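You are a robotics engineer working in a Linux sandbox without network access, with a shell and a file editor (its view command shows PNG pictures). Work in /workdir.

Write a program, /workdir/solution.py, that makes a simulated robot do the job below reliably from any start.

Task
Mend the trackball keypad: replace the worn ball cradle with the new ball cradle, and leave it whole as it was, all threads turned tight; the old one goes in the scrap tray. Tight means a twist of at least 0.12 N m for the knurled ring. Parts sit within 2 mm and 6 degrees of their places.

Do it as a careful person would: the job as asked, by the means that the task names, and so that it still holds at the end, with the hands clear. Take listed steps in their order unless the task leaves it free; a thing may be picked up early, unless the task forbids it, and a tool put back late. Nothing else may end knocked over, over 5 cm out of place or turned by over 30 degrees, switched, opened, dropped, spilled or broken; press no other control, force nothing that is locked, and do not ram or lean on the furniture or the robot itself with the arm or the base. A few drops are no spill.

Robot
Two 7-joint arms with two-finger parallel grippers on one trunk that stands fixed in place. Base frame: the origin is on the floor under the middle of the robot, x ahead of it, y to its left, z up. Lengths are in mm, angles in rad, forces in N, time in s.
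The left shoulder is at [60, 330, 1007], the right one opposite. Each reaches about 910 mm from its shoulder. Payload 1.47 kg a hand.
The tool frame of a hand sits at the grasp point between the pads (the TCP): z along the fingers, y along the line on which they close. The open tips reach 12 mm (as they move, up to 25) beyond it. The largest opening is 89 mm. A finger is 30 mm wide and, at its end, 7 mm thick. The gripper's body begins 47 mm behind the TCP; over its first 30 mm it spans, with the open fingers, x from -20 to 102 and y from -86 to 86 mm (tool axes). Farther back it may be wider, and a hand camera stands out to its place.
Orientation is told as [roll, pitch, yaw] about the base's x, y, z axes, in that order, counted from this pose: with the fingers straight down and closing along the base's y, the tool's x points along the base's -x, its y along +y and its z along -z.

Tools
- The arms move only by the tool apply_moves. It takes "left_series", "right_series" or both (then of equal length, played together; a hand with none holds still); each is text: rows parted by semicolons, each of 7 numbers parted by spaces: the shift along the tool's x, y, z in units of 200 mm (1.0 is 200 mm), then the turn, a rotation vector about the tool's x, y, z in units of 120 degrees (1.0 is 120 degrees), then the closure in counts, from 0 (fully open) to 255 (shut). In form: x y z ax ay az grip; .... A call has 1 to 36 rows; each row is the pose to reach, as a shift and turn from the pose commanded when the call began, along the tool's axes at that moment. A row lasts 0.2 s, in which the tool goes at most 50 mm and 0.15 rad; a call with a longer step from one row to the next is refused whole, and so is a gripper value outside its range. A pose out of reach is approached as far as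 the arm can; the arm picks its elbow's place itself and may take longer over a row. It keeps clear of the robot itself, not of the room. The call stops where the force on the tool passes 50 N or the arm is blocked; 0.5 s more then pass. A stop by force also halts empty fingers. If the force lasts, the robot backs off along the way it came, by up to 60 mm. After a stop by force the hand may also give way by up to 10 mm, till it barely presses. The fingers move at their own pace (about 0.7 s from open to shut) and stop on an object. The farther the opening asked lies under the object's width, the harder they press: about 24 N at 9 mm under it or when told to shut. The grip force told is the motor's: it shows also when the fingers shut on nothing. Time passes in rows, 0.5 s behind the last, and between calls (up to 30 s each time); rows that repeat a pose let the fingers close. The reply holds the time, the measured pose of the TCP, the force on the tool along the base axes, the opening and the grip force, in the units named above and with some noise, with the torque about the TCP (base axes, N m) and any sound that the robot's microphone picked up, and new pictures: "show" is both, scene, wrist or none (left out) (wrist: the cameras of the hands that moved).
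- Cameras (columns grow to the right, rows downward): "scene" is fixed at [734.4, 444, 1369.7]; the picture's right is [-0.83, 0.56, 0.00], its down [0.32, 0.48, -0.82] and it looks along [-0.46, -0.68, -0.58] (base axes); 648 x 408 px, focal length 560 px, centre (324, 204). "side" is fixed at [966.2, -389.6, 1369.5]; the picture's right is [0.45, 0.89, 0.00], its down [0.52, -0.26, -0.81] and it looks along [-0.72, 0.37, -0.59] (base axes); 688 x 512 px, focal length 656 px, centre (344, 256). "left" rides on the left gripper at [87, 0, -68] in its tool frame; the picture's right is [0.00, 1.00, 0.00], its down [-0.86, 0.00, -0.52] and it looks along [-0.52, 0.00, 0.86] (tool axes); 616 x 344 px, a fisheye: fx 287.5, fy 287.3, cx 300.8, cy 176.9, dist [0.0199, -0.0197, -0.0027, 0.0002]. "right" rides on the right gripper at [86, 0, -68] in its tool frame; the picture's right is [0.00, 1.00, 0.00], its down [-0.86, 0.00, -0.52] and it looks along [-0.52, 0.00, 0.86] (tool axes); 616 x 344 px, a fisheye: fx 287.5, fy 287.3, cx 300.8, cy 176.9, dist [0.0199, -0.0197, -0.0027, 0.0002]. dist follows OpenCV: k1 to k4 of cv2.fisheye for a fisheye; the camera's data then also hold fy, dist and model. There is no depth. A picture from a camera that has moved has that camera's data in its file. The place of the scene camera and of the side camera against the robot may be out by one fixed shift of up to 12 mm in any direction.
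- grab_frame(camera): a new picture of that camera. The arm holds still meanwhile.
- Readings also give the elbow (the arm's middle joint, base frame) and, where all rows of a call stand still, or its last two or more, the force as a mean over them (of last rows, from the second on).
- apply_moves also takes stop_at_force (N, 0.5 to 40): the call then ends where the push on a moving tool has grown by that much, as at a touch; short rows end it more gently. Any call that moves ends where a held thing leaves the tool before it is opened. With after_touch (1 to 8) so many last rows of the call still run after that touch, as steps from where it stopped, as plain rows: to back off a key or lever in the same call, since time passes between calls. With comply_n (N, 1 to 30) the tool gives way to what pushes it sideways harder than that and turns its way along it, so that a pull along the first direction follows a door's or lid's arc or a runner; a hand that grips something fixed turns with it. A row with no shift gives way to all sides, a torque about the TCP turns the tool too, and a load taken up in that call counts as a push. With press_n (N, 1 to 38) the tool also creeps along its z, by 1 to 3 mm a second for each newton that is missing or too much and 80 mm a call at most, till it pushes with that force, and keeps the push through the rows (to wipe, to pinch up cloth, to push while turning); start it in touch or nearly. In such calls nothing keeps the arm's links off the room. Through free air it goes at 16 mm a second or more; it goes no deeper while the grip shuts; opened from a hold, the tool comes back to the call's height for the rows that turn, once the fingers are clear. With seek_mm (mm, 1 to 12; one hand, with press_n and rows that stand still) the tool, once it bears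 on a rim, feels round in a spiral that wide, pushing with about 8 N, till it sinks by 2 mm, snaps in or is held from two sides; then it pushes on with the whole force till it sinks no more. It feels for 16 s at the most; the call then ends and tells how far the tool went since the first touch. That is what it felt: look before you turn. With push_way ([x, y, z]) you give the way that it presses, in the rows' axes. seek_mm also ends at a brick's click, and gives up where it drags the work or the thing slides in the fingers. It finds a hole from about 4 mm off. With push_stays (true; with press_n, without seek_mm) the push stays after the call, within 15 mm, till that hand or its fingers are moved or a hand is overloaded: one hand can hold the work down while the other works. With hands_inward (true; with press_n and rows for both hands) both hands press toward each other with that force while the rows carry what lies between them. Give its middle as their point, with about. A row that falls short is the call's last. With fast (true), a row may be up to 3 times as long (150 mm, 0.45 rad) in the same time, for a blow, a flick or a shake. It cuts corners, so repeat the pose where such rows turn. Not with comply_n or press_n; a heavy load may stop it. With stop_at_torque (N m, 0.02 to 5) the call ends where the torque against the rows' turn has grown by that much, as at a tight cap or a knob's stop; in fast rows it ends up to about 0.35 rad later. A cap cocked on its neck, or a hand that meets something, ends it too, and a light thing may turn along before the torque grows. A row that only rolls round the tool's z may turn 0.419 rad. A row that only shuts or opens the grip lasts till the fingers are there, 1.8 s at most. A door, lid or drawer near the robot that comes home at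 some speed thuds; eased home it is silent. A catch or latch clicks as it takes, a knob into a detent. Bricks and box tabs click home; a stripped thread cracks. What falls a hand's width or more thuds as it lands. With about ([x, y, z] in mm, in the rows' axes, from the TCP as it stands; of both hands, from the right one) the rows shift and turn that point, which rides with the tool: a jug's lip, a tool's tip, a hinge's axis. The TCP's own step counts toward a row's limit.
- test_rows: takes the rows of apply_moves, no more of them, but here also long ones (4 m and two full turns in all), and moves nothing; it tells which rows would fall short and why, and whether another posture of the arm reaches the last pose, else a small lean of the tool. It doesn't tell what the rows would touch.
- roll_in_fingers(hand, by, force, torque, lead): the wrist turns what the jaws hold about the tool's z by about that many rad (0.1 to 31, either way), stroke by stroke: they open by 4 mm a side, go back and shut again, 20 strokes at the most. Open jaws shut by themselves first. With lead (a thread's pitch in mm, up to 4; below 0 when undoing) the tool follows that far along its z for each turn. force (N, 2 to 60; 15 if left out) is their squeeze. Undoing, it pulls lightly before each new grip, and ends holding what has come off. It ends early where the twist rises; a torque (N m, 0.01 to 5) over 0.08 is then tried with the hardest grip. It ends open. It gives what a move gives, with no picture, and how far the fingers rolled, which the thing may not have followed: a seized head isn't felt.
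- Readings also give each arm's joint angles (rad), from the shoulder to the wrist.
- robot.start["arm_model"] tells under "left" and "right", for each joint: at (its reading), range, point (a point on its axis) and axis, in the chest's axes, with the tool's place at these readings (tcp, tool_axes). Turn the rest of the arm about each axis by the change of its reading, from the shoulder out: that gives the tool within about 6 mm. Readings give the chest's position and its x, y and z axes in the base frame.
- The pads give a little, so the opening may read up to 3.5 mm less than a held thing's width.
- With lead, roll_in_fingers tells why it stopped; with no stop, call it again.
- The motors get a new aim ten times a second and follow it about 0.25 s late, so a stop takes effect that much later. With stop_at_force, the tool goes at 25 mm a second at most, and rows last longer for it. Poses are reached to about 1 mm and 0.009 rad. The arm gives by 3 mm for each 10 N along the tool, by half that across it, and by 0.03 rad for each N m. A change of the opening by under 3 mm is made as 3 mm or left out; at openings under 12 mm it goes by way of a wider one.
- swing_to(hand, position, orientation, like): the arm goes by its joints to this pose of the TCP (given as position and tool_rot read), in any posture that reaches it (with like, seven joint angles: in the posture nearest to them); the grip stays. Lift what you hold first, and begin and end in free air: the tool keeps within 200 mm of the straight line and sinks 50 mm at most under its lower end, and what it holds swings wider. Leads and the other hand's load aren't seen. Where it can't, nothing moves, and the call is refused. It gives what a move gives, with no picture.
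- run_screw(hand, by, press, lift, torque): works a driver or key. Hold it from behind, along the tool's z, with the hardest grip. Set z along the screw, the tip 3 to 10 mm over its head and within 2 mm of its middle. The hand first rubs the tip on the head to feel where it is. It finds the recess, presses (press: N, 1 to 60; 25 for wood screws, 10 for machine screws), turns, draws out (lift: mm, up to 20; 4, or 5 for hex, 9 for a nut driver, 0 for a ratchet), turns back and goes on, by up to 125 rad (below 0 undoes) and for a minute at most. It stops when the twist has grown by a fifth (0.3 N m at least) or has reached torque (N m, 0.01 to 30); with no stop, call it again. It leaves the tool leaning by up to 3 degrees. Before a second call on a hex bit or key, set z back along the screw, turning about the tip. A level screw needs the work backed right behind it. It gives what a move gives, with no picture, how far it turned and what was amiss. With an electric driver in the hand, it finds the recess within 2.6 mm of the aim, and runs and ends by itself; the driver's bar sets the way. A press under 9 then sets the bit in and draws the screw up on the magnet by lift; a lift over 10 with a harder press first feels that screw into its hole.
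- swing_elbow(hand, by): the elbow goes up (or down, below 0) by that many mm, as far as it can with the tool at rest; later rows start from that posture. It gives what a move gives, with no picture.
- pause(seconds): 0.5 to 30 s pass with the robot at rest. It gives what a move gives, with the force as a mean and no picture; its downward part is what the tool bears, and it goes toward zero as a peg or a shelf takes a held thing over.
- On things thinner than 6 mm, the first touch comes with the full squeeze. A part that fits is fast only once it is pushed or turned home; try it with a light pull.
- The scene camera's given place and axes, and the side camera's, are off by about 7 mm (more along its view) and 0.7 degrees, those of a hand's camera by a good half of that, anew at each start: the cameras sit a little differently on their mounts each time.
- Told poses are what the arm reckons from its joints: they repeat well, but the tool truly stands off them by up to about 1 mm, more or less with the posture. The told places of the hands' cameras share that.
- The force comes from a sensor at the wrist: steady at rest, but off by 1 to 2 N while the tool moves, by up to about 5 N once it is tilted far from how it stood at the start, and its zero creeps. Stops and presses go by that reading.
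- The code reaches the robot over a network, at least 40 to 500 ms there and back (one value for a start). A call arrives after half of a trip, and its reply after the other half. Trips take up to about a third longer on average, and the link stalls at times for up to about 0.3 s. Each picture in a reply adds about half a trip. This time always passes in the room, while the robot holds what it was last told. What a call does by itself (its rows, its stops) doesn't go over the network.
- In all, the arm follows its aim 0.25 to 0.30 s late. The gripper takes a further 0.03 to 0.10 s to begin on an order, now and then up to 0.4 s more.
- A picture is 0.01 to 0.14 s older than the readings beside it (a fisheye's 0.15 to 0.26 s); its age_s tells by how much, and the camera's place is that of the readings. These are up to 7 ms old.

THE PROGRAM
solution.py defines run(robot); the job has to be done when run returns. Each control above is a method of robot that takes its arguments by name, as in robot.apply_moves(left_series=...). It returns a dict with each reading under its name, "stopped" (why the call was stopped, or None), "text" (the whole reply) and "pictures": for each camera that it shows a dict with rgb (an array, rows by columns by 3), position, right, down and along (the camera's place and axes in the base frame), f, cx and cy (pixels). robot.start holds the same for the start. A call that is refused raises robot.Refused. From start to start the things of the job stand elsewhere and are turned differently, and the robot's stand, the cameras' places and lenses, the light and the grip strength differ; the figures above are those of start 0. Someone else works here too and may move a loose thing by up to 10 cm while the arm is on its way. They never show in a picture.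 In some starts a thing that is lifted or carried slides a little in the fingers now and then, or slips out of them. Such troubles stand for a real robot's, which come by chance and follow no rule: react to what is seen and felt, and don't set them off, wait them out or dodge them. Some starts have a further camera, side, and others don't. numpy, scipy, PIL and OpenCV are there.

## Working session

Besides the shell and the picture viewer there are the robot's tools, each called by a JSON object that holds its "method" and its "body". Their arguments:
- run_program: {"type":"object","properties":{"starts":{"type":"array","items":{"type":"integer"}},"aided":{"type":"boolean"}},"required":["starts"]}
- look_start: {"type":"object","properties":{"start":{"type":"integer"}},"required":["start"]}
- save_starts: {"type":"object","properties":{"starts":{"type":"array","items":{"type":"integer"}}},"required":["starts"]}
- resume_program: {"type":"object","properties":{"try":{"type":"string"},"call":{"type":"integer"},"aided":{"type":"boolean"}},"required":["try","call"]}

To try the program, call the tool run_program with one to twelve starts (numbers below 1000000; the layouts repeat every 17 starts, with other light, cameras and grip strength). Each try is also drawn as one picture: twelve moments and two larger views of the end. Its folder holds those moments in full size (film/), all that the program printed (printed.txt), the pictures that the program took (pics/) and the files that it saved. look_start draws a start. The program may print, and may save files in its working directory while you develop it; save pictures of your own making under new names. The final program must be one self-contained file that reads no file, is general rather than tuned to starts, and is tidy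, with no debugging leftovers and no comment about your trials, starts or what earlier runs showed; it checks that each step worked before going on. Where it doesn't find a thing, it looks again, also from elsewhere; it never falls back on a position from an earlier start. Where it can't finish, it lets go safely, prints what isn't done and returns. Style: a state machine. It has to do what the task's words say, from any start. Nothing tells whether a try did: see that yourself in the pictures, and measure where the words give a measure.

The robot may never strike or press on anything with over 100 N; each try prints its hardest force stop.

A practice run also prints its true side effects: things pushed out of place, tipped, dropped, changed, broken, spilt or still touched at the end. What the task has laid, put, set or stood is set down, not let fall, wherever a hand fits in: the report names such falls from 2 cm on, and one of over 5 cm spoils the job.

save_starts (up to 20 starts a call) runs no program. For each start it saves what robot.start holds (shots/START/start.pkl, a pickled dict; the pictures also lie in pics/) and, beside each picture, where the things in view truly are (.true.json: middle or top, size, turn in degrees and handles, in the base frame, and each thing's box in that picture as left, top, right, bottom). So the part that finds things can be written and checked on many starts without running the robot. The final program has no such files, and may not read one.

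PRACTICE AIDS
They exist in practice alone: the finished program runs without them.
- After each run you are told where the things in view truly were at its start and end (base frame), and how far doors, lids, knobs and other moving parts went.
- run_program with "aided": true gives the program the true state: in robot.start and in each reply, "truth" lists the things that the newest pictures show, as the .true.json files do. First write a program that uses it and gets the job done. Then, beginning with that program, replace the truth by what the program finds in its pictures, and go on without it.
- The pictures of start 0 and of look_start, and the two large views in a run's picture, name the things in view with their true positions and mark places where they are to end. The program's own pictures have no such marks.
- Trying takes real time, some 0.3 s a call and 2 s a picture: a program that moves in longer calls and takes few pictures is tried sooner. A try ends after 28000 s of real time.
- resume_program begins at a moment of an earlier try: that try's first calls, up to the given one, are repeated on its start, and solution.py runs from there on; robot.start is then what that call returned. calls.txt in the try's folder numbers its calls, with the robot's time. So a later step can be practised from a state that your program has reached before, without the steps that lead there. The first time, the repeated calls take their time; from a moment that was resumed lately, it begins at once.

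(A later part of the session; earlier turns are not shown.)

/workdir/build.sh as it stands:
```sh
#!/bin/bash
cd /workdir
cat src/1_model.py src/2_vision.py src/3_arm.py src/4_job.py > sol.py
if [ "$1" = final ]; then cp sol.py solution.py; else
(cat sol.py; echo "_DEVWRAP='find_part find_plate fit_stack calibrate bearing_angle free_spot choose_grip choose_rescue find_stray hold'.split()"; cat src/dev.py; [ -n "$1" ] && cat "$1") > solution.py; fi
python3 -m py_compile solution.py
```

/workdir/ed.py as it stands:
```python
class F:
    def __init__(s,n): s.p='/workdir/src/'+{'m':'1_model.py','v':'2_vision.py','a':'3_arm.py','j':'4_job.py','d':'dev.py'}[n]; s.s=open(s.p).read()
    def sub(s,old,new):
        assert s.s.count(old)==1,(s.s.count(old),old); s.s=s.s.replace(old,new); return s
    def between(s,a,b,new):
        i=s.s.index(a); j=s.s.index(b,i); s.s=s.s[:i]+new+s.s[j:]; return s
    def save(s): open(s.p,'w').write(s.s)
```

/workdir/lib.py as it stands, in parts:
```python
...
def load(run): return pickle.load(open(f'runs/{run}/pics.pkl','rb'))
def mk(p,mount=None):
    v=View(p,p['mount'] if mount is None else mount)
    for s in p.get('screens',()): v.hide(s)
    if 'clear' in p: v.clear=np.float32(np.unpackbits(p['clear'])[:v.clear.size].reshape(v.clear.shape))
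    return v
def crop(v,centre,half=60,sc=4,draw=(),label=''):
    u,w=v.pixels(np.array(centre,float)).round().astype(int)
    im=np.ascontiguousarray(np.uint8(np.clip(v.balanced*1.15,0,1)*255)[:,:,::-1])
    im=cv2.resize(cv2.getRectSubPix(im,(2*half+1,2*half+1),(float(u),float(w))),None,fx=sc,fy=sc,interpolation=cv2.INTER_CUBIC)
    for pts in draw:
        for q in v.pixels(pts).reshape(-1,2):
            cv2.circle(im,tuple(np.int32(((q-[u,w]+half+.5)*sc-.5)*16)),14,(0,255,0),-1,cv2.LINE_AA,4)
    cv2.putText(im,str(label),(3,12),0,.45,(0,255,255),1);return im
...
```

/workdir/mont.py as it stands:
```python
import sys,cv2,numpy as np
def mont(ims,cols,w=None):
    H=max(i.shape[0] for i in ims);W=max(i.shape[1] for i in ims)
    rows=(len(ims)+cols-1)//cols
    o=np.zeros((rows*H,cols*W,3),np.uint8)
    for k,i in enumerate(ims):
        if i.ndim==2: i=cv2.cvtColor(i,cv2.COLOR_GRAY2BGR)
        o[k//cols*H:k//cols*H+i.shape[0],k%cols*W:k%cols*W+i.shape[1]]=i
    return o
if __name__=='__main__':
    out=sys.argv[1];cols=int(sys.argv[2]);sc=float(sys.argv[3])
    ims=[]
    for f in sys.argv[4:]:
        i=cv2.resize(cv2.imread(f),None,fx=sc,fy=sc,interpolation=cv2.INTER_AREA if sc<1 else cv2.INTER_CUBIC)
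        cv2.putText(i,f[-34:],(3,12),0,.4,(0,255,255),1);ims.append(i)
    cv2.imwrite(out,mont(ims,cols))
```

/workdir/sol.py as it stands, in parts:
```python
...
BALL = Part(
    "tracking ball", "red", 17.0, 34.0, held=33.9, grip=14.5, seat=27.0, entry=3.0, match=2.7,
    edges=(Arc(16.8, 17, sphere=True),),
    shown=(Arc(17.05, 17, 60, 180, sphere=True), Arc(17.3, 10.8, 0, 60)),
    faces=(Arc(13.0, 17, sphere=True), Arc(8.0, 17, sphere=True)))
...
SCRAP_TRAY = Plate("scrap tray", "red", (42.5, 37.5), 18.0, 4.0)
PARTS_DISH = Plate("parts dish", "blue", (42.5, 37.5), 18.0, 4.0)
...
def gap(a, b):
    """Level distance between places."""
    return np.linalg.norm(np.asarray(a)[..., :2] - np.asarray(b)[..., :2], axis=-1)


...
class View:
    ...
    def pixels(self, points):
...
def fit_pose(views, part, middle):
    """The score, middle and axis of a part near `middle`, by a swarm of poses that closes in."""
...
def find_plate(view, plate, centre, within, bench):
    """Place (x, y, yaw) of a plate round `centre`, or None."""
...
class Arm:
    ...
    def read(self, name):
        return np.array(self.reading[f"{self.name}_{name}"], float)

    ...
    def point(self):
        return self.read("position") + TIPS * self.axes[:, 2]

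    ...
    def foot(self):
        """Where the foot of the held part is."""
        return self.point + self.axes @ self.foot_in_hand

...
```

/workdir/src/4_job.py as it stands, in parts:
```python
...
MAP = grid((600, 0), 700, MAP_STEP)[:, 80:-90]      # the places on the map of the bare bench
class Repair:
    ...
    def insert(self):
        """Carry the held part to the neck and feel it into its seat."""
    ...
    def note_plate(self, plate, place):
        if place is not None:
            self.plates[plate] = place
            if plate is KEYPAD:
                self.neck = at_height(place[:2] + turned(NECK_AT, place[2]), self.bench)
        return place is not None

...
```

```bash
cd /workdir && cat src/2_vision.py; cat ex/drop3.py; cat ev.sh; cat lg.sh; ls runs | tail -20
```

```text
# ---------------------------------------------------------------------------------------------
# Seeing
# ---------------------------------------------------------------------------------------------

class View:
    """A hand camera's picture. `mount` corrects the camera's told place (shift, then turn).
    `clear` is 1 where the picture is to be searched, 0 on the hand and beyond the lens's circle."""

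    def __init__(self, picture, mount):
        self.picture, self.masks = picture, {}
        self.remount(mount)
        rows, columns = np.indices(np.shape(picture["rgb"])[:2])
        self.clear = np.float32(np.hypot(columns - picture["cx"], rows - picture["cy"]) < 1.04 * picture["f"])

    def remount(self, mount):
        told = np.array([self.picture[axis] for axis in ("right", "down", "along")], float).T
        self.axes = told @ Rotation.from_rotvec(mount[3:]).as_matrix()
        self.eye = np.array(self.picture["position"], float) + told @ mount[:3]

    def pixels(self, points):
        lens = self.picture
        ray = (points - self.eye) @ self.axes
        off_axis = np.hypot(ray[..., 0], ray[..., 1]) + 1e-9
        angle = np.arctan2(off_axis, ray[..., 2])
        bent = np.polyval([*lens["dist"][::-1], 1.0], np.minimum(angle, 1.3) ** 2) * angle / off_axis
        return np.stack([lens["cx"] + lens["f"] * bent * ray[..., 0],
                         lens["cy"] + lens["fy"] * bent * ray[..., 1]], -1)

    @staticmethod
    def sample(image, pixels, mode=cv2.INTER_LINEAR):
        return cv2.remap(image, pixels.astype(np.float32), None, mode)

    @cached_property
    def balanced(self):
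        """The picture with light and colour cast taken out, judged by the bench's wood."""
        rgb = np.asarray(self.picture["rgb"], np.float32) / 255
        hue, saturation, value = cv2.split(cv2.cvtColor(rgb, cv2.COLOR_RGB2HSV))
        wood = (hue > 10) & (hue < 55) & (saturation > 0.22) & (saturation < 0.6) & (value > 0.25)
        if wood.sum() < 2000:
            return rgb
        return rgb * (WOOD / np.median(rgb[wood], axis=0))

    @cached_property
    def hsv(self):
        hue, saturation, value = cv2.split(
            cv2.cvtColor(cv2.GaussianBlur(self.balanced, (0, 0), 0.8), cv2.COLOR_RGB2HSV))
        return np.where(hue > 300, hue - 360, hue), saturation, value

    @cached_property
    def slopes(self):
        lab = cv2.cvtColor(np.clip(self.balanced * 0.8, 0, 1), cv2.COLOR_RGB2Lab)
        lab = cv2.GaussianBlur(lab, (0, 0), 0.7)
        return cv2.Sobel(lab, -1, 1, 0) / 8, cv2.Sobel(lab, -1, 0, 1) / 8

    def hide(self, points):
        """Leave the hull of these points out of all searches."""
        cv2.fillConvexPoly(self.clear, cv2.convexHull(np.int32(self.pixels(np.reshape(points, (-1, 3))))), 0)

    def mask(self, colour):
        """How well each pixel has this colour, from 0 to 1."""
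        if colour not in self.masks:
            mask = 1 - self.mask("green") if colour == "dark" else 1.0      # green in shadow is dull too
            for channel, (low, high), soft in zip(self.hsv, COLOURS[colour], (6, 0.06, 0.06)):
                mask = mask * np.clip(np.minimum(channel - low, high - channel) / soft + 0.5, 0, 1)
            self.masks[colour] = np.float32(mask)
        return self.masks[colour]

    def trace(self, arcs, feet, axis=UP, spacing=2.5):
        """Points and tangents of arcs, one row for each place of the part's foot (and axis)."""
        feet, axis = np.reshape(feet, (-1, 1, 3)), np.reshape(axis, (-1, 1, 3))
        toward = self.eye - feet
        near = unit(toward - np.sum(toward * axis, -1, keepdims=True) * axis)
        side = np.cross(axis, near)
        points, tangents = [], []
        for arc in arcs:
            span = np.radians(arc.stop - arc.start)
            count = round(max(arc.radius, 8) * span / spacing) + 1
            angles = np.radians(arc.start) + span * (np.arange(count) + 0.5) / count
            angles = np.r_[-angles, angles][:, None]
            centre, first, radius = feet + arc.height * axis, near, arc.radius
            if arc.sphere:
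                sight = self.eye - centre
                share = radius / np.linalg.norm(sight, axis=-1, keepdims=True)
                centre, first = centre + sight * share ** 2, np.cross(side, unit(sight))
                radius = radius * np.sqrt(1 - share ** 2)
            points.append(centre + radius * (first * np.cos(angles) + side * np.sin(angles)))
            tangents.append(side * np.cos(angles) - first * np.sin(angles))
        return np.concatenate(points, 1), np.concatenate(tangents, 1)

    def edge_score(self, arcs, feet, axis=UP):
        """How sharply the picture changes across these arcs."""
        points, tangents = self.trace(arcs, feet, axis)
        pixels = self.pixels(points)
        along = unit(self.pixels(points + 0.1 * tangents) - pixels)
        right, down = (self.sample(slope, pixels, cv2.INTER_CUBIC) for slope in self.slopes)
        across = np.linalg.norm(right * along[..., 1:] - down * along[..., :1], axis=-1)
        return np.sqrt(across / (1 + across / 12)).mean(-1)

    def share(self, colours, arcs, feet, axis=UP):
        """The share of these arcs that is in view and has one of these colours."""
        pixels = self.pixels(self.trace(arcs, feet, axis, spacing=7)[0])
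        seen = self.sample(self.clear, pixels)
        tinted = np.max([self.sample(self.mask(colour), pixels) for colour in colours], axis=0)
        return (tinted * seen).mean(-1) / np.maximum(seen.mean(-1), 0.5)

    def likeness(self, part, feet):
        """How well a part's colour fills its faces and gives way to the ground round it, up to 1."""
        grounds = [colour for colour in ("wood", "green", "blue", "red") if colour != part.colour]
        return self.share([part.colour], part.faces, feet) * self.share(grounds, surround(part), feet)

    def blob_score(self, part, middles):
        """How well a patch of a part's colour and size shows round these places, up to 1."""
        inside = [Arc(share * part.radius, 0, sphere=True) for share in (0.4, 0.85)]
        outside = [Arc(np.hypot(part.radius, part.height / 2 * (part is not BALL)) + 4, 0, sphere=True)]
        return self.share([part.colour], inside, middles) * (1 - self.share([part.colour], outside, middles)) ** 2

    def pose_score(self, part, middles, axes, edge_weight):
        """How well a part in these poses matches in colour and, so weighted, in outline."""
        scores, facing = np.zeros(len(middles)), np.sum((self.eye - middles) * axes, -1) > 0
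        for looks, rows, sign in ((part, facing, 1), (UNDERSIDES.get(part, part), ~facing, -1)):
            if rows.any():
                axis = sign * axes[rows]
                feet = middles[rows] - axis * part.height / 2
                tint = self.share([part.colour], looks.faces, feet, axis)
                spill = self.share([part.colour], surround(part), feet, axis)
                scores[rows] = tint * (1 - 0.7 * spill)
                if edge_weight:
                    scores[rows] *= self.edge_score(looks.edges, feet, axis) ** edge_weight
        return scores

    def shows_neck(self, neck):
        """Whether something round stands on the keypad's green at this place."""
        outside, inside = (self.share([KEYPAD.colour], [arc], neck)[0] for arc in
                           (Arc(NECK_RADIUS + 8, KEYPAD.rim, 0, 80), Arc(NECK_RADIUS - 4, NECK_TOP, 0, 80)))
        return outside - inside > 0.7


def climb(score, start, steps):
    """The nearest top of a score, and its value there."""
    simplex = np.vstack([start, start + np.diag(steps)])
    result = minimize(lambda x: -score(x), start, method="Nelder-Mead",
                      options={"initial_simplex": simplex, "xatol": 0.02, "fatol": 1e-3})
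    return result.x, -result.fun


def fit_upright(view, arcs, foot, within):
    """Where an upright outline stands near `foot`, at that height, and how well it fits."""
    feet = with_height(grid(foot, within, 0.8).reshape(-1, 2), foot[2])
    best = feet[np.argmax(view.edge_score(arcs, feet))]
    xy, score = climb(lambda xy: view.edge_score(arcs, at_height(xy, foot[2]))[0], best[:2], [0.4, 0.4])
    return at_height(xy, foot[2]), score


def fit_stack(view, stack, neck):
    """The neck's axis near `neck`, the height of the ring if it is on it, and how well they fit."""
    heights = np.arange(RING_TIGHT, RING.seat + 1, 0.5) if RING in stack else [RING_TIGHT]
    fits = [(*fit_upright(view, stack_edges(stack, height), neck, 10), height) for height in heights]
    neck, sharpness, height = max(fits, key=lambda fit: fit[1])
    return neck, height, sharpness


def find_part(view, part, centre, within, support):
    """The foot of a loose part round `centre`, or None. `support` gives the height it rests at."""
    places = grid(centre, within, 4.0).reshape(-1, 2)
    feet = with_height(places, support(places))
    tinted = cv2.dilate(view.mask(part.colour) * view.clear, np.ones((9, 9), np.uint8))
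    on_top = view.pixels(view.trace(part.faces[:1], feet, spacing=30)[0])
    feet = feet[view.sample(tinted, on_top).mean(-1) > 0.6]
    if not len(feet):
        return None
    scores, best, found = view.likeness(part, feet), 0.92, None
    for _ in range(5):
        index = np.argmax(scores)
        if scores[index] < 0.25:
            break
        foot, sharpness = fit_upright(view, part.edges, feet[index], 5)
        tint = view.likeness(part, foot)[0]
        if tint > 0.55 and sharpness > 1.3 and tint * sharpness > best:
            best, found = tint * sharpness, foot
        scores[gap(feet, feet[index]) < part.radius] = 0
    return found


def blobs(views, part, centre, within, support, count):
    """The likeliest middles of a part that lies anyhow round `centre`."""
    places = grid(centre, within, 5.0).reshape(-1, 2)
    heights = np.arange(0, 50, 5) if len(views) > 1 else [2]
    middles = np.stack([with_height(places, support(places) + part.height / 2 + height) for height in heights])
    scores = np.array([np.mean([view.blob_score(part, layer) for view in views], axis=0) for layer in middles])
    for _ in range(count):
        best = np.unravel_index(np.argmax(scores), scores.shape)
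        if scores[best] > 0.15:
            yield middles[best]
        scores[gap(middles, middles[best]) < 1.3 * part.radius] = 0


def fit_pose(views, part, middle):
    """The score, middle and axis of a part near `middle`, by a swarm of poses that closes in."""
    random = np.random.default_rng(0)
    middles, axes = middle + random.normal(size=(5000, 3)) * [4, 4, 7], unit(random.normal(size=(5000, 3)))
    for spread, edge_weight in ((2.5, 0), (1.8, 0), (1.2, 1), (0.8, 2), (0.5, 2), (0.3, 2), (0.15, 2), (0, 2)):
        scores = np.mean([view.pose_score(part, middles, axes, edge_weight) for view in views], axis=0)
        best = np.argsort(-scores)[:40]
        found = scores[best[0]], middles[best[0]], axes[best[0]]
        middles, axes = np.tile(middles[best], (24, 1)), np.tile(axes[best], (24, 1))
        middles[40:] += spread * random.normal(size=middles[40:].shape)
        axes[40:] = unit(axes[40:] + 0.06 * spread * random.normal(size=axes[40:].shape))
        axes[-240:] *= -1
    return found


def find_stray(views, part, centre, within, support):
    """The middle and the axis of a part that lies anyhow round `centre`, or None."""
    fits = [fit_pose(views, part, middle) for middle in blobs(views, part, centre, within, support, 6)]
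    score, middle, axis = max(fits, key=lambda fit: fit[0], default=(0, None, None))
    if score < part.match:
        return None
    if part is BALL:
        return middle, UP
    if part not in UNDERSIDES:
        axis = axis * np.sign(axis[2])
    if part is NEW_CRADLE:
        if all(bearing_angle(view, middle - axis * part.height / 2, axis) is None for view in views):
            axis = -axis
    return middle, axis


def bearing_angle(view, foot, axis=UP):
    """Direction of one of the new cradle's three bearings, or None if they don't show."""
    angles = np.linspace(0, 2 * np.pi, 120, endpoint=False)
    first = unit(np.cross([0, 1, 0], axis))
    circle = np.outer(np.cos(angles), first) + np.outer(np.sin(angles), np.cross(axis, first))
    rings = foot + BEARING_HEIGHT * axis + (BEARING_RADIUS + np.arange(-3, 3.1))[:, None, None] * circle
    rgb = view.sample(view.balanced, view.pixels(rings))
    redness = ((rgb[..., 0] - rgb[..., 1]) / (rgb[..., 0] + rgb[..., 1] + 1e-6)).max(0)
    redness = np.where(redness > 0.15, redness, 0)
    if not redness.any():
        return None
    return np.angle(redness @ np.exp(3j * angles)) / 3


def plate_regions(plate, xy):
    """In a plate's own axes: where it has its colour, where not, its whole, and a band round it."""
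    beyond = np.max(np.abs(xy) - plate.half, axis=-1)
    whole, band = beyond < 0, (beyond > 3) & (beyond < 18)
    if plate is not KEYPAD:
        return whole, band, whole, band
    return whole & ~on_keys(xy) & (gap(xy, NECK_AT) > 30), band | on_keys(xy), whole, band


def on_keys(xy):
    (x0, x1), (y0, y1), _ = KEYS
    return (xy[..., 0] > x0) & (xy[..., 0] < x1) & (xy[..., 1] > y0) & (xy[..., 1] < y1)


def match_plate(view, plate, centre, within, step, yaws, bench):
    """Best place (x, y, yaw) of a plate within a square, and its score from 0 to 1."""
    size = np.hypot(*plate.half) + 20
    places = grid(centre, within + size, step)
    pixels = view.pixels(with_height(places, bench + plate.rim / 2))
    seen = view.sample(view.clear, pixels)
    tinted, wooden = (view.sample(view.mask(colour), pixels) * seen for colour in (plate.colour, "wood"))
    best = (None, 0.0)
    for yaw in yaws:
        shares, regions = [], np.float32(plate_regions(plate, turned(grid((0, 0), size, step), -yaw)))
        for image, region in zip((tinted, tinted, wooden, wooden), regions):
            area = np.maximum(cv2.matchTemplate(seen, region, cv2.TM_CCORR), 0.5 * region.sum())
            shares.append(cv2.matchTemplate(image, region, cv2.TM_CCORR) / area)
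        scores = (shares[0] - shares[1]) * np.minimum(1.2 - 1.5 * shares[2], 1) * np.minimum(shares[3] / 0.6, 1)
        row, column = np.unravel_index(np.argmax(scores), scores.shape)
        if scores[row, column] > best[1]:
            margin = round(size / step)
            best = (np.r_[places[row + margin, column + margin], yaw], scores[row, column])
    return best


def find_plate(view, plate, centre, within, bench):
    """Place (x, y, yaw) of a plate round `centre`, or None."""
    yaws = np.radians(np.arange(0, 360 if plate is KEYPAD else 180, 6))
    place, score = match_plate(view, plate, centre, within, 5.0, yaws, bench)
    if score < 0.4:
        return None
    place, score = match_plate(view, plate, place, 9, 1.5, place[2] + np.radians(np.arange(-6, 7)), bench)
    return place if score > 0.45 else None


def calibrate(views, arcs, foot):
    """The camera's mount, from views of one upright outline that stands near `foot`.
    Returns it with the outline's place and the greatest misfit of a view (pixels)."""
    mount, height = np.zeros(6), UP * np.mean([arc.height for arc in arcs])
    spread = np.r_[5.0, 5.0, 8.0, [0.008] * 3]
    for within in (22, 8, 3, 2):
        marks = []
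        for view in views:
            view.remount(mount)
            marks.append(view.pixels(fit_upright(view, arcs, foot, within)[0] + height))

        def misfit(x):
            errors = []
            for view, mark in zip(views, marks):
                view.remount(x[:6])
                errors.extend(view.pixels(at_height(x[6:], foot[2]) + height) - mark)
            return np.r_[errors, 0.3 * x[:6] / spread]

        result = least_squares(misfit, np.r_[mount, foot[:2]], x_scale=np.r_[spread, 5, 5], loss="soft_l1")
        mount, foot = result.x[:6], at_height(result.x[6:], foot[2])
    return mount, foot, np.abs(result.fun[:-6]).max()



# fault injection (dev): let go of the part at a random row of a carry
_rng=None; _dropped=set()
_carry=Repair.carry
def _carry2(self,target):
    global _rng
    if _rng is None: _rng=np.random.default_rng([_SEED,int(abs(self.robot.start['right_position'][0])*10)])
    key=(self.arm.part.name,NEW_CRADLE in self.stack)
    if key in _dropped or self.strays or not _WANT(*key): return _carry(self,target)
    _dropped.add(key)
    arm=self.arm; start,axes=arm.foot,attitude(self.place_yaw,self.lean)
    arm.move(arm.aim + max(self.carry_height(start) - start[2], 0) * UP, step=5)
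    line=np.linspace(start,target,int(gap(start,target)/10)+2)
    feet=np.array([at_height(p,self.carry_height(p)) for p in line])
    k=_AT(len(feet))
    a0=arm.aim_axes; ax=lambda s:a0@Rotation.from_rotvec(s*turn_between(a0,axes)).as_matrix()
    poses=[(f-ax(i/len(feet))@arm.foot_in_hand,ax(i/len(feet))) for i,f in enumerate(feet)]
    o=arm.aim-TIPS*a0[:,2]; rows=[]
    for i,(p,a) in enumerate(poses[:k+2][-36:]+[poses[:k+2][-1]]*2):
        w=arm.opening if i<k-1 else arm.part.held+4
        rows.append(' '.join('%.5f'%x for x in (*((p-TIPS*a[:,2]-o)@a0/200),*(turn_between(a0,a)/np.radians(120))))+' %d'%round(255*(1-w/89)))
    arm.reading=self.robot.apply_moves(**{arm.name+'_series':';'.join(rows[:36])},show='wrist')
    arm.adopt_reading(1.0); part=arm.part; arm.part=None; arm.opening=part.held+4
    arm.move(arm.aim,settle=2); arm.look()
    t=_T[part.name.replace('new ','')]
    print('DROP',part.name[-6:],'%d/%d'%(k,len(feet)),'z',t[0][2],'tilt',t[2],'off',round(gap(t[0],arm.point)),'neck',round(gap(t[0],self.neck)))
    _log('DROP',part.name,t)
    raise Trouble('dropped')
Repair.carry=_carry2
_SEED=3
_WANT=lambda p,g: p=="new ball cradle" or (g and p!="tracking ball")
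_AT=lambda n:int(_rng.integers(1,n))
#!/bin/bash
# ev.sh RUNPREFIX : troubles, slides and insertion attempts of each run
for d in runs/$1*; do r=$(basename $d); echo "## $r"; grep -E '!!|SLID|Traceback|Error|sound|heard' $d/log.txt | sed 's/^ *//' | cut -c1-150; python3 - $r <<'P'
import re,sys
st=None;n=0;out=[]
for l in open(f'runs/{sys.argv[1]}/log.txt'):
    if l.startswith('=='):
        if st: out.append('%s:%d'%(st,n))
        m=re.match(r'== insert .*?(\w+) (right|left)',l);st=m and m[1]+('(L)' if m[2]=='left' else '');n=0
    elif st and 'stopped' in l: n+=1
print('   inserts',' '.join(out))
P
done
#!/bin/bash
# lg.sh RUN [from-call to-call] : short log, or full log between calls
if [ -z "$2" ]; then grep -E '^(==|!!)|Traceback|Error|sound|heard' runs/$1/log.txt | cut -c1-110; else
awk -v a=$2 -v b=$3 '/^      # /{n=$2} n>=a&&n<=b' runs/$1/log.txt | sed 's/^ *//; s/, /,/g' | cut -c1-190; fi
021_start28
021_start30
021_start31
021_start32
021_start33
022_start34
022_start36
022_start38
022_start39
023_start35
023_start37
023_start40
023_start41
023_start42
024_start32
024_start35
025_start37
025_start41
025_start43
025_start44
```

```bash
cd /workdir && cp -r src src_ctx6a && cat > /tmp/e1.py <<'E'
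from ed import F
f=F('j')
f.sub("""            if tilt < 10 and foot[2] < min(self.bench + 8, point[2] + 3 - part.height):
""","""            hemmed_in = point[2] + 3 > foot[2] + part.height or len(self.tried_yaws) >= 2
            if hemmed_in and tilt < 10 and foot[2] < self.bench + 8 and part is not BALL:
""")
f.sub("""        self.strays[part] = foot + way
""","""        self.strays[part], self.tried_yaws = foot + way, []
""")
f.sub('''        """Note where the loose parts round a place are now: a falling one may have pushed them."""
''','''        """Note where the trays and loose parts round a place are now: a falling one may have pushed them."""
        for tray in (SCRAP_TRAY, PARTS_DISH):
            if gap(self.plates[tray], place) < 110:
                self.note_plate(tray, find_plate(view, tray, self.plates[tray], 40, self.bench))
''')
f.save()
E
python3 -c "import sys; sys.path.insert(0,'.'); exec(open('/tmp/e1.py').read())" && ./build.sh ex/drop3.py && ./lg.sh 025_start41 | tail -60
```

```text
== survey  right call 0 t 0.0
== unscrew knurled ring right call 26 t 42.2
== set_down knurled ring right call 115 t 190.3
== verify knurled ring right call 123 t 205.8
== fetch ball collar right call 126 t 208.0
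== set_down ball collar right call 137 t 223.5
== verify ball collar right call 145 t 240.0
== fetch tracking ball right call 148 t 242.1
== set_down tracking ball right call 156 t 253.2
== verify tracking ball right call 164 t 267.1
== fetch worn ball cradle right call 168 t 270.7
== set_down worn ball cradle right call 176 t 282.1
== verify worn ball cradle right call 188 t 301.1
== fetch new ball cradle right call 191 t 303.6
== insert new ball cradle right call 210 t 327.8
!! TROUBLE dropped call 215
== recover new ball cradle right call 215 t 334.5
== rescue new ball cradle right call 216 t 335.7
== fetch new ball cradle right call 225 t 345.4
== insert new ball cradle right call 239 t 365.5
== verify new ball cradle right call 247 t 378.9
== fetch tracking ball right call 250 t 381.4
== insert tracking ball right call 266 t 405.0
== verify tracking ball right call 274 t 417.4
== fetch ball collar right call 277 t 419.7
== insert ball collar right call 291 t 439.6
!! TROUBLE dropped call 296
== recover ball collar right call 296 t 446.2
== rescue ball collar right call 297 t 447.4
== fetch ball collar right call 306 t 457.6
== insert ball collar right call 320 t 479.4
== verify ball collar right call 328 t 498.4
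== fetch knurled ring right call 331 t 500.9
== insert knurled ring right call 345 t 520.0
!! TROUBLE dropped call 350
== recover knurled ring right call 350 t 529.3
== rescue knurled ring right call 351 t 530.2
!! TROUBLE the fingers met something beside the knurled ring call 362
== recover knurled ring right call 362 t 554.7
== rescue knurled ring right call 363 t 556.3
!! TROUBLE the fingers met something beside the knurled ring call 374
== recover knurled ring right call 374 t 578.8
== rescue knurled ring right call 375 t 580.6
!! TROUBLE the fingers met something beside the knurled ring call 386
== recover knurled ring right call 386 t 603.1
== rescue knurled ring right call 387 t 604.7
!! TROUBLE the fingers met something beside the knurled ring call 398
== recover knurled ring right call 398 t 627.0
== rescue knurled ring right call 399 t 628.7
!! TROUBLE the fingers met something beside the knurled ring call 410
== recover knurled ring right call 410 t 651.0
== rescue knurled ring right call 411 t 652.6
!! TROUBLE the fingers met something beside the knurled ring call 422
== recover knurled ring right call 422 t 675.3
== give_up knurled ring right call 423 t 677.0
```

{"method": "run_program", "body": {"starts": [41], "aided": true}}

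```text
start 41: the program ran to its end; ended at 776 s after 490 calls; force stops 0; side effects: none; picture: runs/026_start41/film.png
truly, at the start (base frame, mm): trackball keypad middle [508.0, 66.0, 814.0], turned -85.0 degrees; ball cradle middle [479.0, -117.0, 808.0], turned -33.0 degrees; tracking ball middle [501.0, 5.0, 844.0], turned -85.0 degrees; ball collar middle [501.0, 5.0, 838.0], turned -85.0 degrees; knurled ring middle [501.0, 5.0, 825.0], turned -85.0 degrees; scrap tray inside top [485.0, 255.0, 804.0], turned -90.0 degrees; scrap tray middle [485.0, 255.0, 809.0], turned -90.0 degrees; parts dish middle [580.0, -95.0, 809.0], turned -90.0 degrees; dummy spring middle [485.0, -295.0, 814.0], turned -90.0 degrees; electric screwdriver middle [545.0, 357.0, 808.0], turned -10.0 degrees; switch opener lever middle [751.0, 60.0, 1016.0], turned to 60.0 degrees (shut 60.0, open 0.0); giant switch housing middle [485.0, -375.0, 812.0], turned -87.0 degrees; contact leaf middle [585.0, -331.0, 819.0], turned -90.0 degrees
truly, at the end (base frame, mm): trackball keypad middle [508.0, 66.0, 814.0], turned -85.0 degrees; ball cradle middle [501.0, 5.0, 830.0], turned -86.0 degrees; tracking ball middle [501.0, 5.0, 844.0], turned -94.0 degrees; ball collar middle [501.0, 5.0, 838.0], turned -143.0 degrees; knurled ring middle [501.0, 5.0, 825.0], turned 128.0 degrees; worn ball cradle middle [486.0, 256.0, 812.0], turned -108.0 degrees; scrap tray inside top [485.0, 255.0, 804.0], turned -90.0 degrees; water jug middle [550.0, 540.0, 884.0], turned 90.0 degrees; giant switch housing middle [485.0, -375.0, 812.0], turned -87.0 degrees; lamp plinth middle [540.0, -490.0, 810.0], turned -90.0 degrees; dummy spring middle [485.0, -295.0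, 814.0], turned -90.0 degrees; electric screwdriver middle [545.0, 357.0, 808.0], turned -10.0 degrees; light module middle [585.0, -381.0, 819.0], turned -90.0 degrees; scrap tray middle [485.0, 255.0, 809.0], turned -90.0 degrees; contact leaf middle [585.0, -331.0, 819.0], turned -90.0 degrees; slotted holder middle [585.0, -355.0, 806.0], turned -90.0 degrees
truly, parts that move: switch opener lever turns from 60 (shut) to 0 (open) degrees: 60 at the start, 60 to 60 on the way, 60 at the end
DROP cradle 3/14 z 808.0 tilt 0 off 31 neck 117
insert: dropped
DROP collar 4/29 z 812.0 tilt 0 off 25 neck 248
insert: dropped
DROP d ring 15/21 z 807.0 tilt 0 off 30 neck 70
insert: dropped
The ring is tight at 0.21 N m.
The keypad is mended, and the worn cradle is in the scrap tray.
```

```bash
cd /workdir && ./lg.sh 026_start41 | tail -32; ./ev.sh 026
```

```text
== fetch new ball cradle right call 191 t 310.1
== insert new ball cradle right call 210 t 334.1
!! TROUBLE dropped call 215
== recover new ball cradle right call 215 t 340.8
== rescue new ball cradle right call 216 t 342.0
== fetch new ball cradle right call 225 t 352.0
== insert new ball cradle right call 239 t 372.0
== verify new ball cradle right call 247 t 385.5
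== fetch tracking ball right call 250 t 387.8
== insert tracking ball right call 266 t 411.1
== verify tracking ball right call 274 t 423.4
== fetch ball collar right call 277 t 425.8
== insert ball collar right call 295 t 448.4
!! TROUBLE dropped call 300
== recover ball collar right call 300 t 455.3
== rescue ball collar right call 301 t 456.5
== set_down ball collar right call 314 t 481.1
== rescue ball collar right call 322 t 494.6
== fetch ball collar right call 332 t 505.2
== insert ball collar right call 346 t 526.3
== verify ball collar right call 354 t 546.0
== fetch knurled ring right call 357 t 548.3
== insert knurled ring right call 371 t 568.0
!! TROUBLE dropped call 376
== recover knurled ring right call 376 t 577.0
== rescue knurled ring right call 377 t 578.1
== rescue knurled ring right call 391 t 606.3
== fetch knurled ring right call 400 t 616.5
== insert knurled ring right call 414 t 635.0
== verify knurled ring right call 423 t 656.3
== tighten knurled ring right call 426 t 658.8
== inspect knurled ring right call 485 t 765.9
## 026_start41
!! TROUBLE dropped call 215
!! TROUBLE dropped call 300
!! TROUBLE dropped call 376
   inserts cradle:0 cradle:1 ball:1 collar:0 collar:1 ring:0 ring:1
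```

View /workdir/runs/026_start41/film.png

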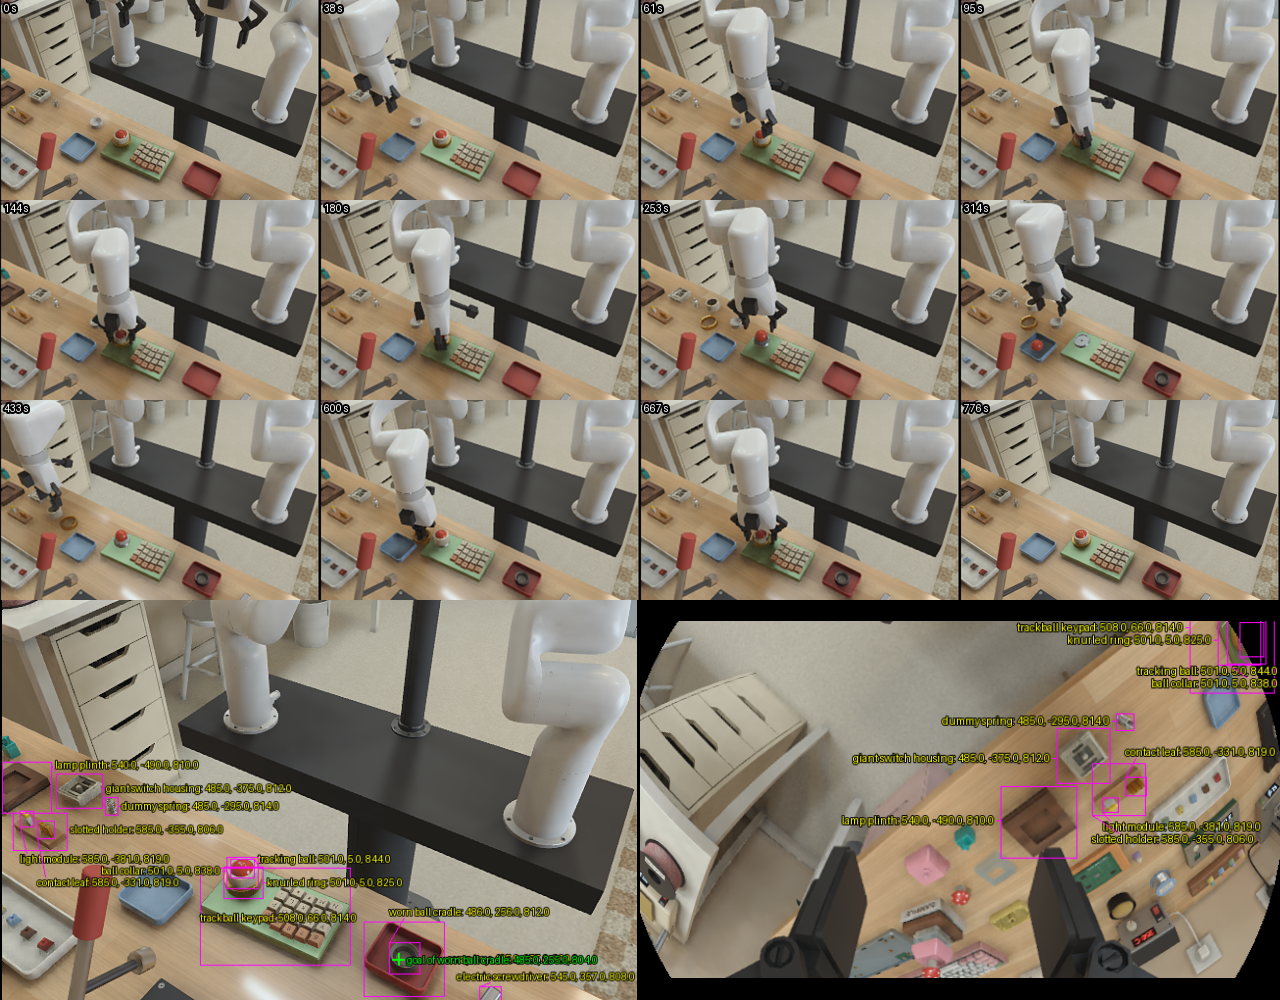

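```bash
cd /workdir && cat > /tmp/e2.py <<'E'
from ed import F
f=F('j')
f.sub("""        cost = gap(MAP, near) + 6 * np.maximum(62 - room, 0) + 30 * np.maximum(46 - room, 0)
""","""        cost = gap(MAP, near) + 6 * np.maximum(62 - room, 0) + 30 * np.maximum(46 - room, 0)
        cost += 2 * np.maximum(min(depths) - MAP[..., 0], 0)        # toward the bench's edge
""")
f.save()
E
python3 -c "import sys; sys.path.insert(0,'.'); exec(open('/tmp/e2.py').read())" && ./build.sh ex/drop2.py && tail -5 ex/drop2.py
```

```text
    raise Trouble('dropped')
Repair.carry=_carry2
_SEED=2
_WANT=lambda p,g: p in ("tracking ball","worn ball cradle")
_AT=lambda n:int(_rng.integers(1,n))
```

{"method": "run_program", "body": {"starts": [34,36], "aided": true}}

```text
start 34: the program ran to its end; ended at 762 s after 453 calls; force stops 0; side effects: none; picture: runs/027_start34/film.png
truly, at the start (base frame, mm): trackball keypad middle [493.0, -129.0, 814.0], turned -102.0 degrees; ball cradle middle [619.0, -103.0, 808.0], turned -157.0 degrees; tracking ball middle [468.0, -185.0, 844.0], turned -102.0 degrees; ball collar middle [468.0, -185.0, 838.0], turned -102.0 degrees; knurled ring middle [468.0, -185.0, 825.0], turned -102.0 degrees; scrap tray inside top [485.0, 55.0, 804.0], turned -90.0 degrees; dummy spring middle [485.0, -495.0, 814.0], turned -90.0 degrees; contact leaf middle [585.0, -531.0, 819.0], turned -90.0 degrees; parts dish middle [580.0, -295.0, 809.0], turned -90.0 degrees; giant switch housing middle [485.0, -575.0, 812.0], turned -87.0 degrees; slotted holder middle [585.0, -555.0, 806.0], turned -90.0 degrees; light module middle [585.0, -581.0, 819.0], turned -90.0 degrees; keyboard switch middle [718.0, -430.0, 812.0], turned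 -98.0 degrees; keyboard switch middle [721.0, -395.0, 812.0], turned -89.0 degrees; keyboard switch middle [720.0, -359.0, 812.0], turned -84.0 degrees; keyboard switch middle [718.0, -466.0, 812.0], turned -92.0 degrees
truly, at the end (base frame, mm): trackball keypad middle [493.0, -129.0, 814.0], turned -102.0 degrees; ball cradle middle [468.0, -185.0, 830.0], turned 138.0 degrees; tracking ball middle [552.0, -594.0, 817.0], turned -85.0 degrees; ball collar middle [592.0, -197.0, 812.0], turned -108.0 degrees; knurled ring middle [471.0, -285.0, 807.0], turned 81.0 degrees; worn ball cradle middle [488.0, 55.0, 812.0], turned 144.0 degrees; scrap tray inside top [485.0, 55.0, 804.0], turned -90.0 degrees; dummy spring middle [485.0, -495.0, 814.0], turned -90.0 degrees; giant switch housing middle [484.0, -576.0, 812.0], turned -87.0 degrees; water jug middle [550.0, 340.0, 884.0], turned 90.0 degrees; contact leaf middle [585.0, -531.0, 819.0], turned -90.0 degrees; light module middle [585.0, -581.0, 819.0], turned -90.0 degrees; slotted holder middle [585.0, -555.0, 806.0], turned -90.0 degrees; lamp plinth middle [540.0, -690.0, 810.0], turned -90.0 degrees
truly, parts that move: switch opener lever turns from 60 (shut) to 0 (open) degrees: 60 at the start, 60 to 60 on the way, 60 at the end
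DROP g ball 13/17 z 821.0 tilt 110 off 49 neck 187
set_down: dropped
DROP cradle 6/25 z 835.0 tilt 3 off 32 neck 39
set_down: dropped
DROP g ball 16/18 z 817.0 tilt 133 off 418 neck 418
insert: dropped
rescue: the tracking ball isn't to be seen
rescue: the tracking ball isn't to be seen
rescue: the tracking ball isn't to be seen
Not done: the tracking ball to the keypad's neck.
Not done: the ball collar to the keypad's neck.
Not done: the knurled ring to the keypad's neck.
Not done: tightening the ring.

start 36: the program ran to its end; ended at 834 s after 481 calls; force stops 0; side effects: none; picture: runs/027_start36/film.png
truly, at the start (base frame, mm): trackball keypad middle [515.0, 32.0, 814.0], turned -107.0 degrees; ball cradle middle [415.0, -167.0, 808.0], turned 87.0 degrees; tracking ball middle [486.0, -22.0, 844.0], turned -107.0 degrees; ball collar middle [486.0, -22.0, 838.0], turned -107.0 degrees; knurled ring middle [486.0, -22.0, 825.0], turned -107.0 degrees; scrap tray inside top [435.0, 205.0, 804.0], turned -90.0 degrees; scrap tray middle [435.0, 205.0, 809.0], turned -90.0 degrees; parts dish middle [530.0, -145.0, 809.0], turned -90.0 degrees; dummy spring middle [435.0, -345.0, 814.0], turned -90.0 degrees; switch opener lever middle [701.0, 10.0, 1016.0], turned to 60.0 degrees (shut 60.0, open 0.0); electric screwdriver middle [495.0, 307.0, 808.0], turned -10.0 degrees; contact leaf middle [535.0, -381.0, 819.0], turned -90.0 degrees; giant switch housing middle [435.0, -425.0, 812.0], turned -87.0 degrees; slotted holder middle [535.0, -405.0, 806.0], turned -90.0 degrees; keyboard switch middle [670.0, -209.0, 812.0], turned -84.0 degrees; light module middle [535.0, -431.0, 819.0], turned -90.0 degrees
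truly, at the end (base frame, mm): trackball keypad middle [514.0, 31.0, 814.0], turned -107.0 degrees; ball cradle middle [485.0, -23.0, 830.0], turned 132.0 degrees; tracking ball middle [485.0, -23.0, 844.0], turned 66.0 degrees; ball collar middle [485.0, -23.0, 838.0], turned -106.0 degrees; knurled ring middle [485.0, -23.0, 825.0], turned 20.0 degrees; worn ball cradle middle [435.0, 205.0, 812.0], turned 70.0 degrees; scrap tray inside top [435.0, 205.0, 804.0], turned -90.0 degrees; water jug middle [500.0, 490.0, 884.0], turned 90.0 degrees; giant switch housing middle [435.0, -425.0, 812.0], turned -87.0 degrees; dummy spring middle [435.0, -345.0, 814.0], turned -90.0 degrees; lamp plinth middle [490.0, -540.0, 810.0], turned -90.0 degrees; light module middle [535.0, -431.0, 819.0], turned -90.0 degrees; contact leaf middle [535.0, -381.0, 819.0], turned -90.0 degrees; slotted holder middle [535.0, -405.0, 806.0], turned -90.0 degrees; electric screwdriver middle [495.0, 307.0, 808.0], turned -10.0 degrees; scrap tray middle [435.0, 205.0, 809.0], turned -90.0 degrees
truly, parts that move: switch opener lever turns from 60 (shut) to 0 (open) degrees: 60 at the start, 60 to 60 on the way, 60 at the end
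DROP g ball 6/15 z 817.0 tilt 105 off 37 neck 67
set_down: dropped
DROP cradle 3/24 z 834.0 tilt 0 off 30 neck 10
set_down: dropped
DROP g ball 10/15 z 817.0 tilt 64 off 43 neck 54
insert: dropped
The ring is tight at 0.21 N m.
The keypad is mended, and the worn cradle is in the scrap tray.
```

```bash
cd /workdir && ./lg.sh 027_start34 | tail -14; grep -n "find_stray\|blobs" runs/027_start34/log.txt | tail -30 | cut -c1-200; cat lib.py; cat t26.py | head -40
```

```text
== fetch tracking ball right call 285 t 501.1
== insert tracking ball right call 301 t 527.5
!! TROUBLE dropped call 306
== recover tracking ball right call 306 t 537.2
== rescue tracking ball right call 307 t 538.6
!! TROUBLE the tracking ball isn't to be seen call 355
== recover tracking ball right call 355 t 609.8
== rescue tracking ball right call 355 t 609.8
!! TROUBLE the tracking ball isn't to be seen call 403
== recover tracking ball right call 403 t 684.6
== rescue tracking ball right call 403 t 684.6
!! TROUBLE the tracking ball isn't to be seen call 451
== recover tracking ball right call 451 t 757.2
== give_up tracking ball right call 451 t 757.2
241:   find_stray .. tracking ball [568.91, -280.49, 800.35] 90 support -> ([598.56, -319.01, 820.63] [0.0, 0.0, 1.0])
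248:   find_stray .. tracking ball [598.56, -319.01, 820.63] 90 support -> ([598.51, -318.76, 820.23] [0.0, 0.0, 1.0])
281:   find_stray .. tracking ball [584.01, -296.76, 800.35] 90 support -> ([584.26, -296.88, 821.36] [0.0, 0.0, 1.0])
322:   find_stray .. worn ball cradle [474.56, -114.95, 800.35] 90 support -> ([471.01, -146.94, 835.46] [0.03, -0.08, 1.0])
359:   find_stray .. worn ball cradle [592.0, 8.0, 800.35] 90 support -> ([591.41, 8.49, 808.16] [0.08, -0.01, 1.0])
477:   find_stray .. tracking ball [468.19, -184.99, 800.35] 90 support -> None
494:   find_stray .. tracking ball [551.24, -593.69, 819.35] 90 support -> None
514:   find_stray .. tracking ball [468.19, -184.99, 800.35] 90 support -> None
531:   find_stray .. tracking ball [550.73, -593.99, 819.35] 90 support -> None
551:   find_stray .. tracking ball [468.19, -184.99, 800.35] 90 support -> None
568:   find_stray .. tracking ball [551.73, -591.09, 819.35] 90 support -> None
from sol import *
import pickle
from mont import mont
def load(run): return pickle.load(open(f'runs/{run}/pics.pkl','rb'))
def mk(p,mount=None):
    v=View(p,p['mount'] if mount is None else mount)
    for s in p.get('screens',()): v.hide(s)
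    if 'clear' in p: v.clear=np.float32(np.unpackbits(p['clear'])[:v.clear.size].reshape(v.clear.shape))
    return v
def crop(v,centre,half=60,sc=4,draw=(),label=''):
    u,w=v.pixels(np.array(centre,float)).round().astype(int)
    im=np.ascontiguousarray(np.uint8(np.clip(v.balanced*1.15,0,1)*255)[:,:,::-1])
    im=cv2.resize(cv2.getRectSubPix(im,(2*half+1,2*half+1),(float(u),float(w))),None,fx=sc,fy=sc,interpolation=cv2.INTER_CUBIC)
    for pts in draw:
        for q in v.pixels(pts).reshape(-1,2):
            cv2.circle(im,tuple(np.int32(((q-[u,w]+half+.5)*sc-.5)*16)),14,(0,255,0),-1,cv2.LINE_AA,4)
    cv2.putText(im,str(label),(3,12),0,.45,(0,255,255),1);return im
def save(ims,cols): cv2.imwrite('v/a.png',mont(ims,cols))
np.set_printoptions(precision=2,suppress=True,linewidth=170)
from lib import *
import time,sys
NP={'knurled ring':RING,'ball collar':COLLAR,'ball cradle':NEW_CRADLE,'worn ball cradle':WORN_CRADLE,'tracking ball':BALL}
def supp(T):
    j=Repair.__new__(Repair); j.bench=800.; j.plates={}
    for n,pl in (('trackball keypad',KEYPAD),('parts dish',PARTS_DISH),('scrap tray',SCRAP_TRAY)):
        if n in T: j.plates[pl]=np.r_[T[n][0][:2],np.radians(T[n][1])]
    return j.support
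def test(run,idx,n,show=True):
    P=load(run); vs=[mk(P[i]) for i in idx]; T=P[idx[-1]]['truth']; part=NP[n]; t0=time.time(); out=[]
    for m in blobs(vs,part,P[idx[0]]['point'],90,supp(T),3):
        s,mid,ax=fit_pose(vs,part,m)
        if gap(mid,T[n][0])<10:
            s2=climb(lambda x:np.mean([v.pose_score(part,x[None,:3],unit(-ax+np.r_[x[3:],0])[None],2) for v in vs]),np.r_[mid,0,0],[.5,.5,.5,.03,.03])[1]
            out.append('OK %.2f (flip %.2f) err %s tilt %.0f/%d'%(s,s2,(mid-T[n][0]).round(1),np.degrees(np.arccos(ax[2])),T[n][2]))
        else: out.append('%.2f@%s'%(s,mid.round().astype(int)))
    print(run[4:],idx[0],n[-6:],'|',' ; '.join(out),'%.0fs'%(time.time()-t0),flush=True)
if __name__=='__main__':
    if sys.argv[1]=='a':
        for r in ('018_start16','018_start11','018_start2'):
            N=len(load(r))
            for k in (6,3): test(r,range(N-k,N-k+3),'knurled ring')
            test(r,range(N-6,N-3),'ball collar'); test(r,range(N-6,N-3),'tracking ball')
    else:
        for i,n in ((21,'knurled ring'),(35,'ball collar'),(43,'ball collar'),(51,'ball collar'),(58,'ball cradle'),(66,'ball cradle'),(74,'ball cradle')):
            for k in (0,3): test('019_start2',range(i+k,i+k+3),n)
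```

```bash
cd /workdir && sed -n 476,496p runs/027_start34/log.txt | cut -c1-170; cat > t30.py <<'E'
from lib import *
P=load('027_start34'); print(len(P))
ims=[]
tgt=np.array([552,-594,817.])
for i in range(len(P)-9,len(P)):
    v=mk(P[i]); px=v.pixels(tgt); print(i,P[i]['point'],px, fit_pose([v],BALL,tgt)[:2])
    ims.append(crop(v,tgt,60,3,label=i))
save(ims,3)
E
python3 t30.py
```

```text
   pic 55
   find_stray .. tracking ball [468.19, -184.99, 800.35] 90 support -> None
      # 317 r [397.8, -184.0, 1033.1] [-0.007, 0.003, 0.152] F [0.0, -0.2, -0.7] Tz -0.01 w 65.6 J [0.36, -0.37, 0.04, 2.22, 0.01, 1.3, -2.89]  
   pic 56
      # 320 r [397.3, -35.1, 1032.5] [-0.005, -0.001, 0.469] F [0.1, 0.2, -0.5] Tz -0.01 w 65.6 J [0.52, -0.11, 0.2, 1.97, 0.02, 1.28, -2.91]  
   pic 57
      # 323 r [398.0, -336.1, 1033.8] [-0.002, 0.004, -0.269] F [0.5, 0.0, -0.7] Tz 0.0 w 65.6 J [0.16, -0.48, -0.14, 2.3, -0.07, 1.32, -2.83]  
   pic 58
      # 326 r [397.4, 135.9, 1032.9] [-0.005, 0.003, 0.693] F [0.1, -0.2, -0.7] Tz -0.01 w 65.6 J [0.68, 0.37, 0.35, 1.4, -0.13, 1.4, -2.81]  
   pic 59
      # 329 r [398.3, -503.6, 1033.3] [-0.003, 0.002, -0.726] F [0.0, 0.0, -0.4] Tz -0.01 w 65.6 J [-0.01, -0.36, -0.39, 2.18, -0.14, 1.3, -2.76]  
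   pic 60
      # 332 r [517.5, -356.6, 933.8] [-0.003, -0.004, -1.707] F [0.0, -0.3, -0.6] Tz 0.0 w 65.6 J [-0.05, 0.0, -0.0, 2.14, -0.0, 1.0, -1.49]  
   pic 61
      # 335 r [517.7, -356.6, 932.9] [-0.002, -0.004, -1.012] F [0.0, -0.4, -0.2] Tz 0.0 w 65.6 J [-0.05, 0.0, -0.0, 2.14, -0.0, 1.0, -2.18]  
   pic 62
      # 338 r [517.6, -356.7, 932.9] [-0.002, -0.004, -0.309] F [0.0, 0.0, -0.3] Tz -0.01 w 65.6 J [-0.05, -0.0, -0.0, 2.14, -0.0, 1.0, -2.89]  
   pic 63
   find_stray .. tracking ball [551.24, -593.69, 819.35] 90 support -> None
      # 341 r [487.5, -184.2, 1033.5] [0.002, -0.002, 0.079] F [-0.1, 0.0, -0.4] Tz -0.01 w 65.6 J [0.14, -0.1, 0.18, 1.96, 0.02, 1.28, -2.91]  
   pic 64
101
92 [ 398.84 -506.   1010.5 ] [326.9  233.52] (np.float64(4.350241897201585), array([ 559.63, -599.69,  807.  ]))
93 [ 518.65 -357.61  910.  ] [352.29 318.87] (np.float64(1.2170736135886009), array([ 548.72, -592.17,  818.15]))
94 [ 518.78 -357.05  910.  ] [220.5  312.22] (np.float64(0.0), array([ 552.5 , -594.53,  821.48]))
95 [ 518.23 -356.91  910.  ] [102.54 239.57] (np.float64(4.090722750867178), array([ 553.17, -597.06,  816.27]))
96 [ 488.27 -185.29 1010.6 ] [ 33.79 146.65] (np.float64(4.117034766008258), array([ 552.7 , -595.22,  818.07]))
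97 [ 488.   -35.  1010.2] [-20.14  67.1 ] (np.float64(0.0), array([ 552.5 , -594.53,  821.48]))
98 [ 488.38 -333.9  1010.1 ] [132.51 204.5 ] (np.float64(4.198080900218654), array([ 557.77, -604.54,  807.05]))
99 [ 487.74  135.11 1010.6 ] [-42.55 -17.98] (np.float64(0.0), array([ 552.5 , -594.53,  821.48]))
100 [ 488.06 -505.07 1010.6 ] [272.56 191.13] (np.float64(4.299221599724127), array([ 556.5 , -600.17,  806.5 ]))
```

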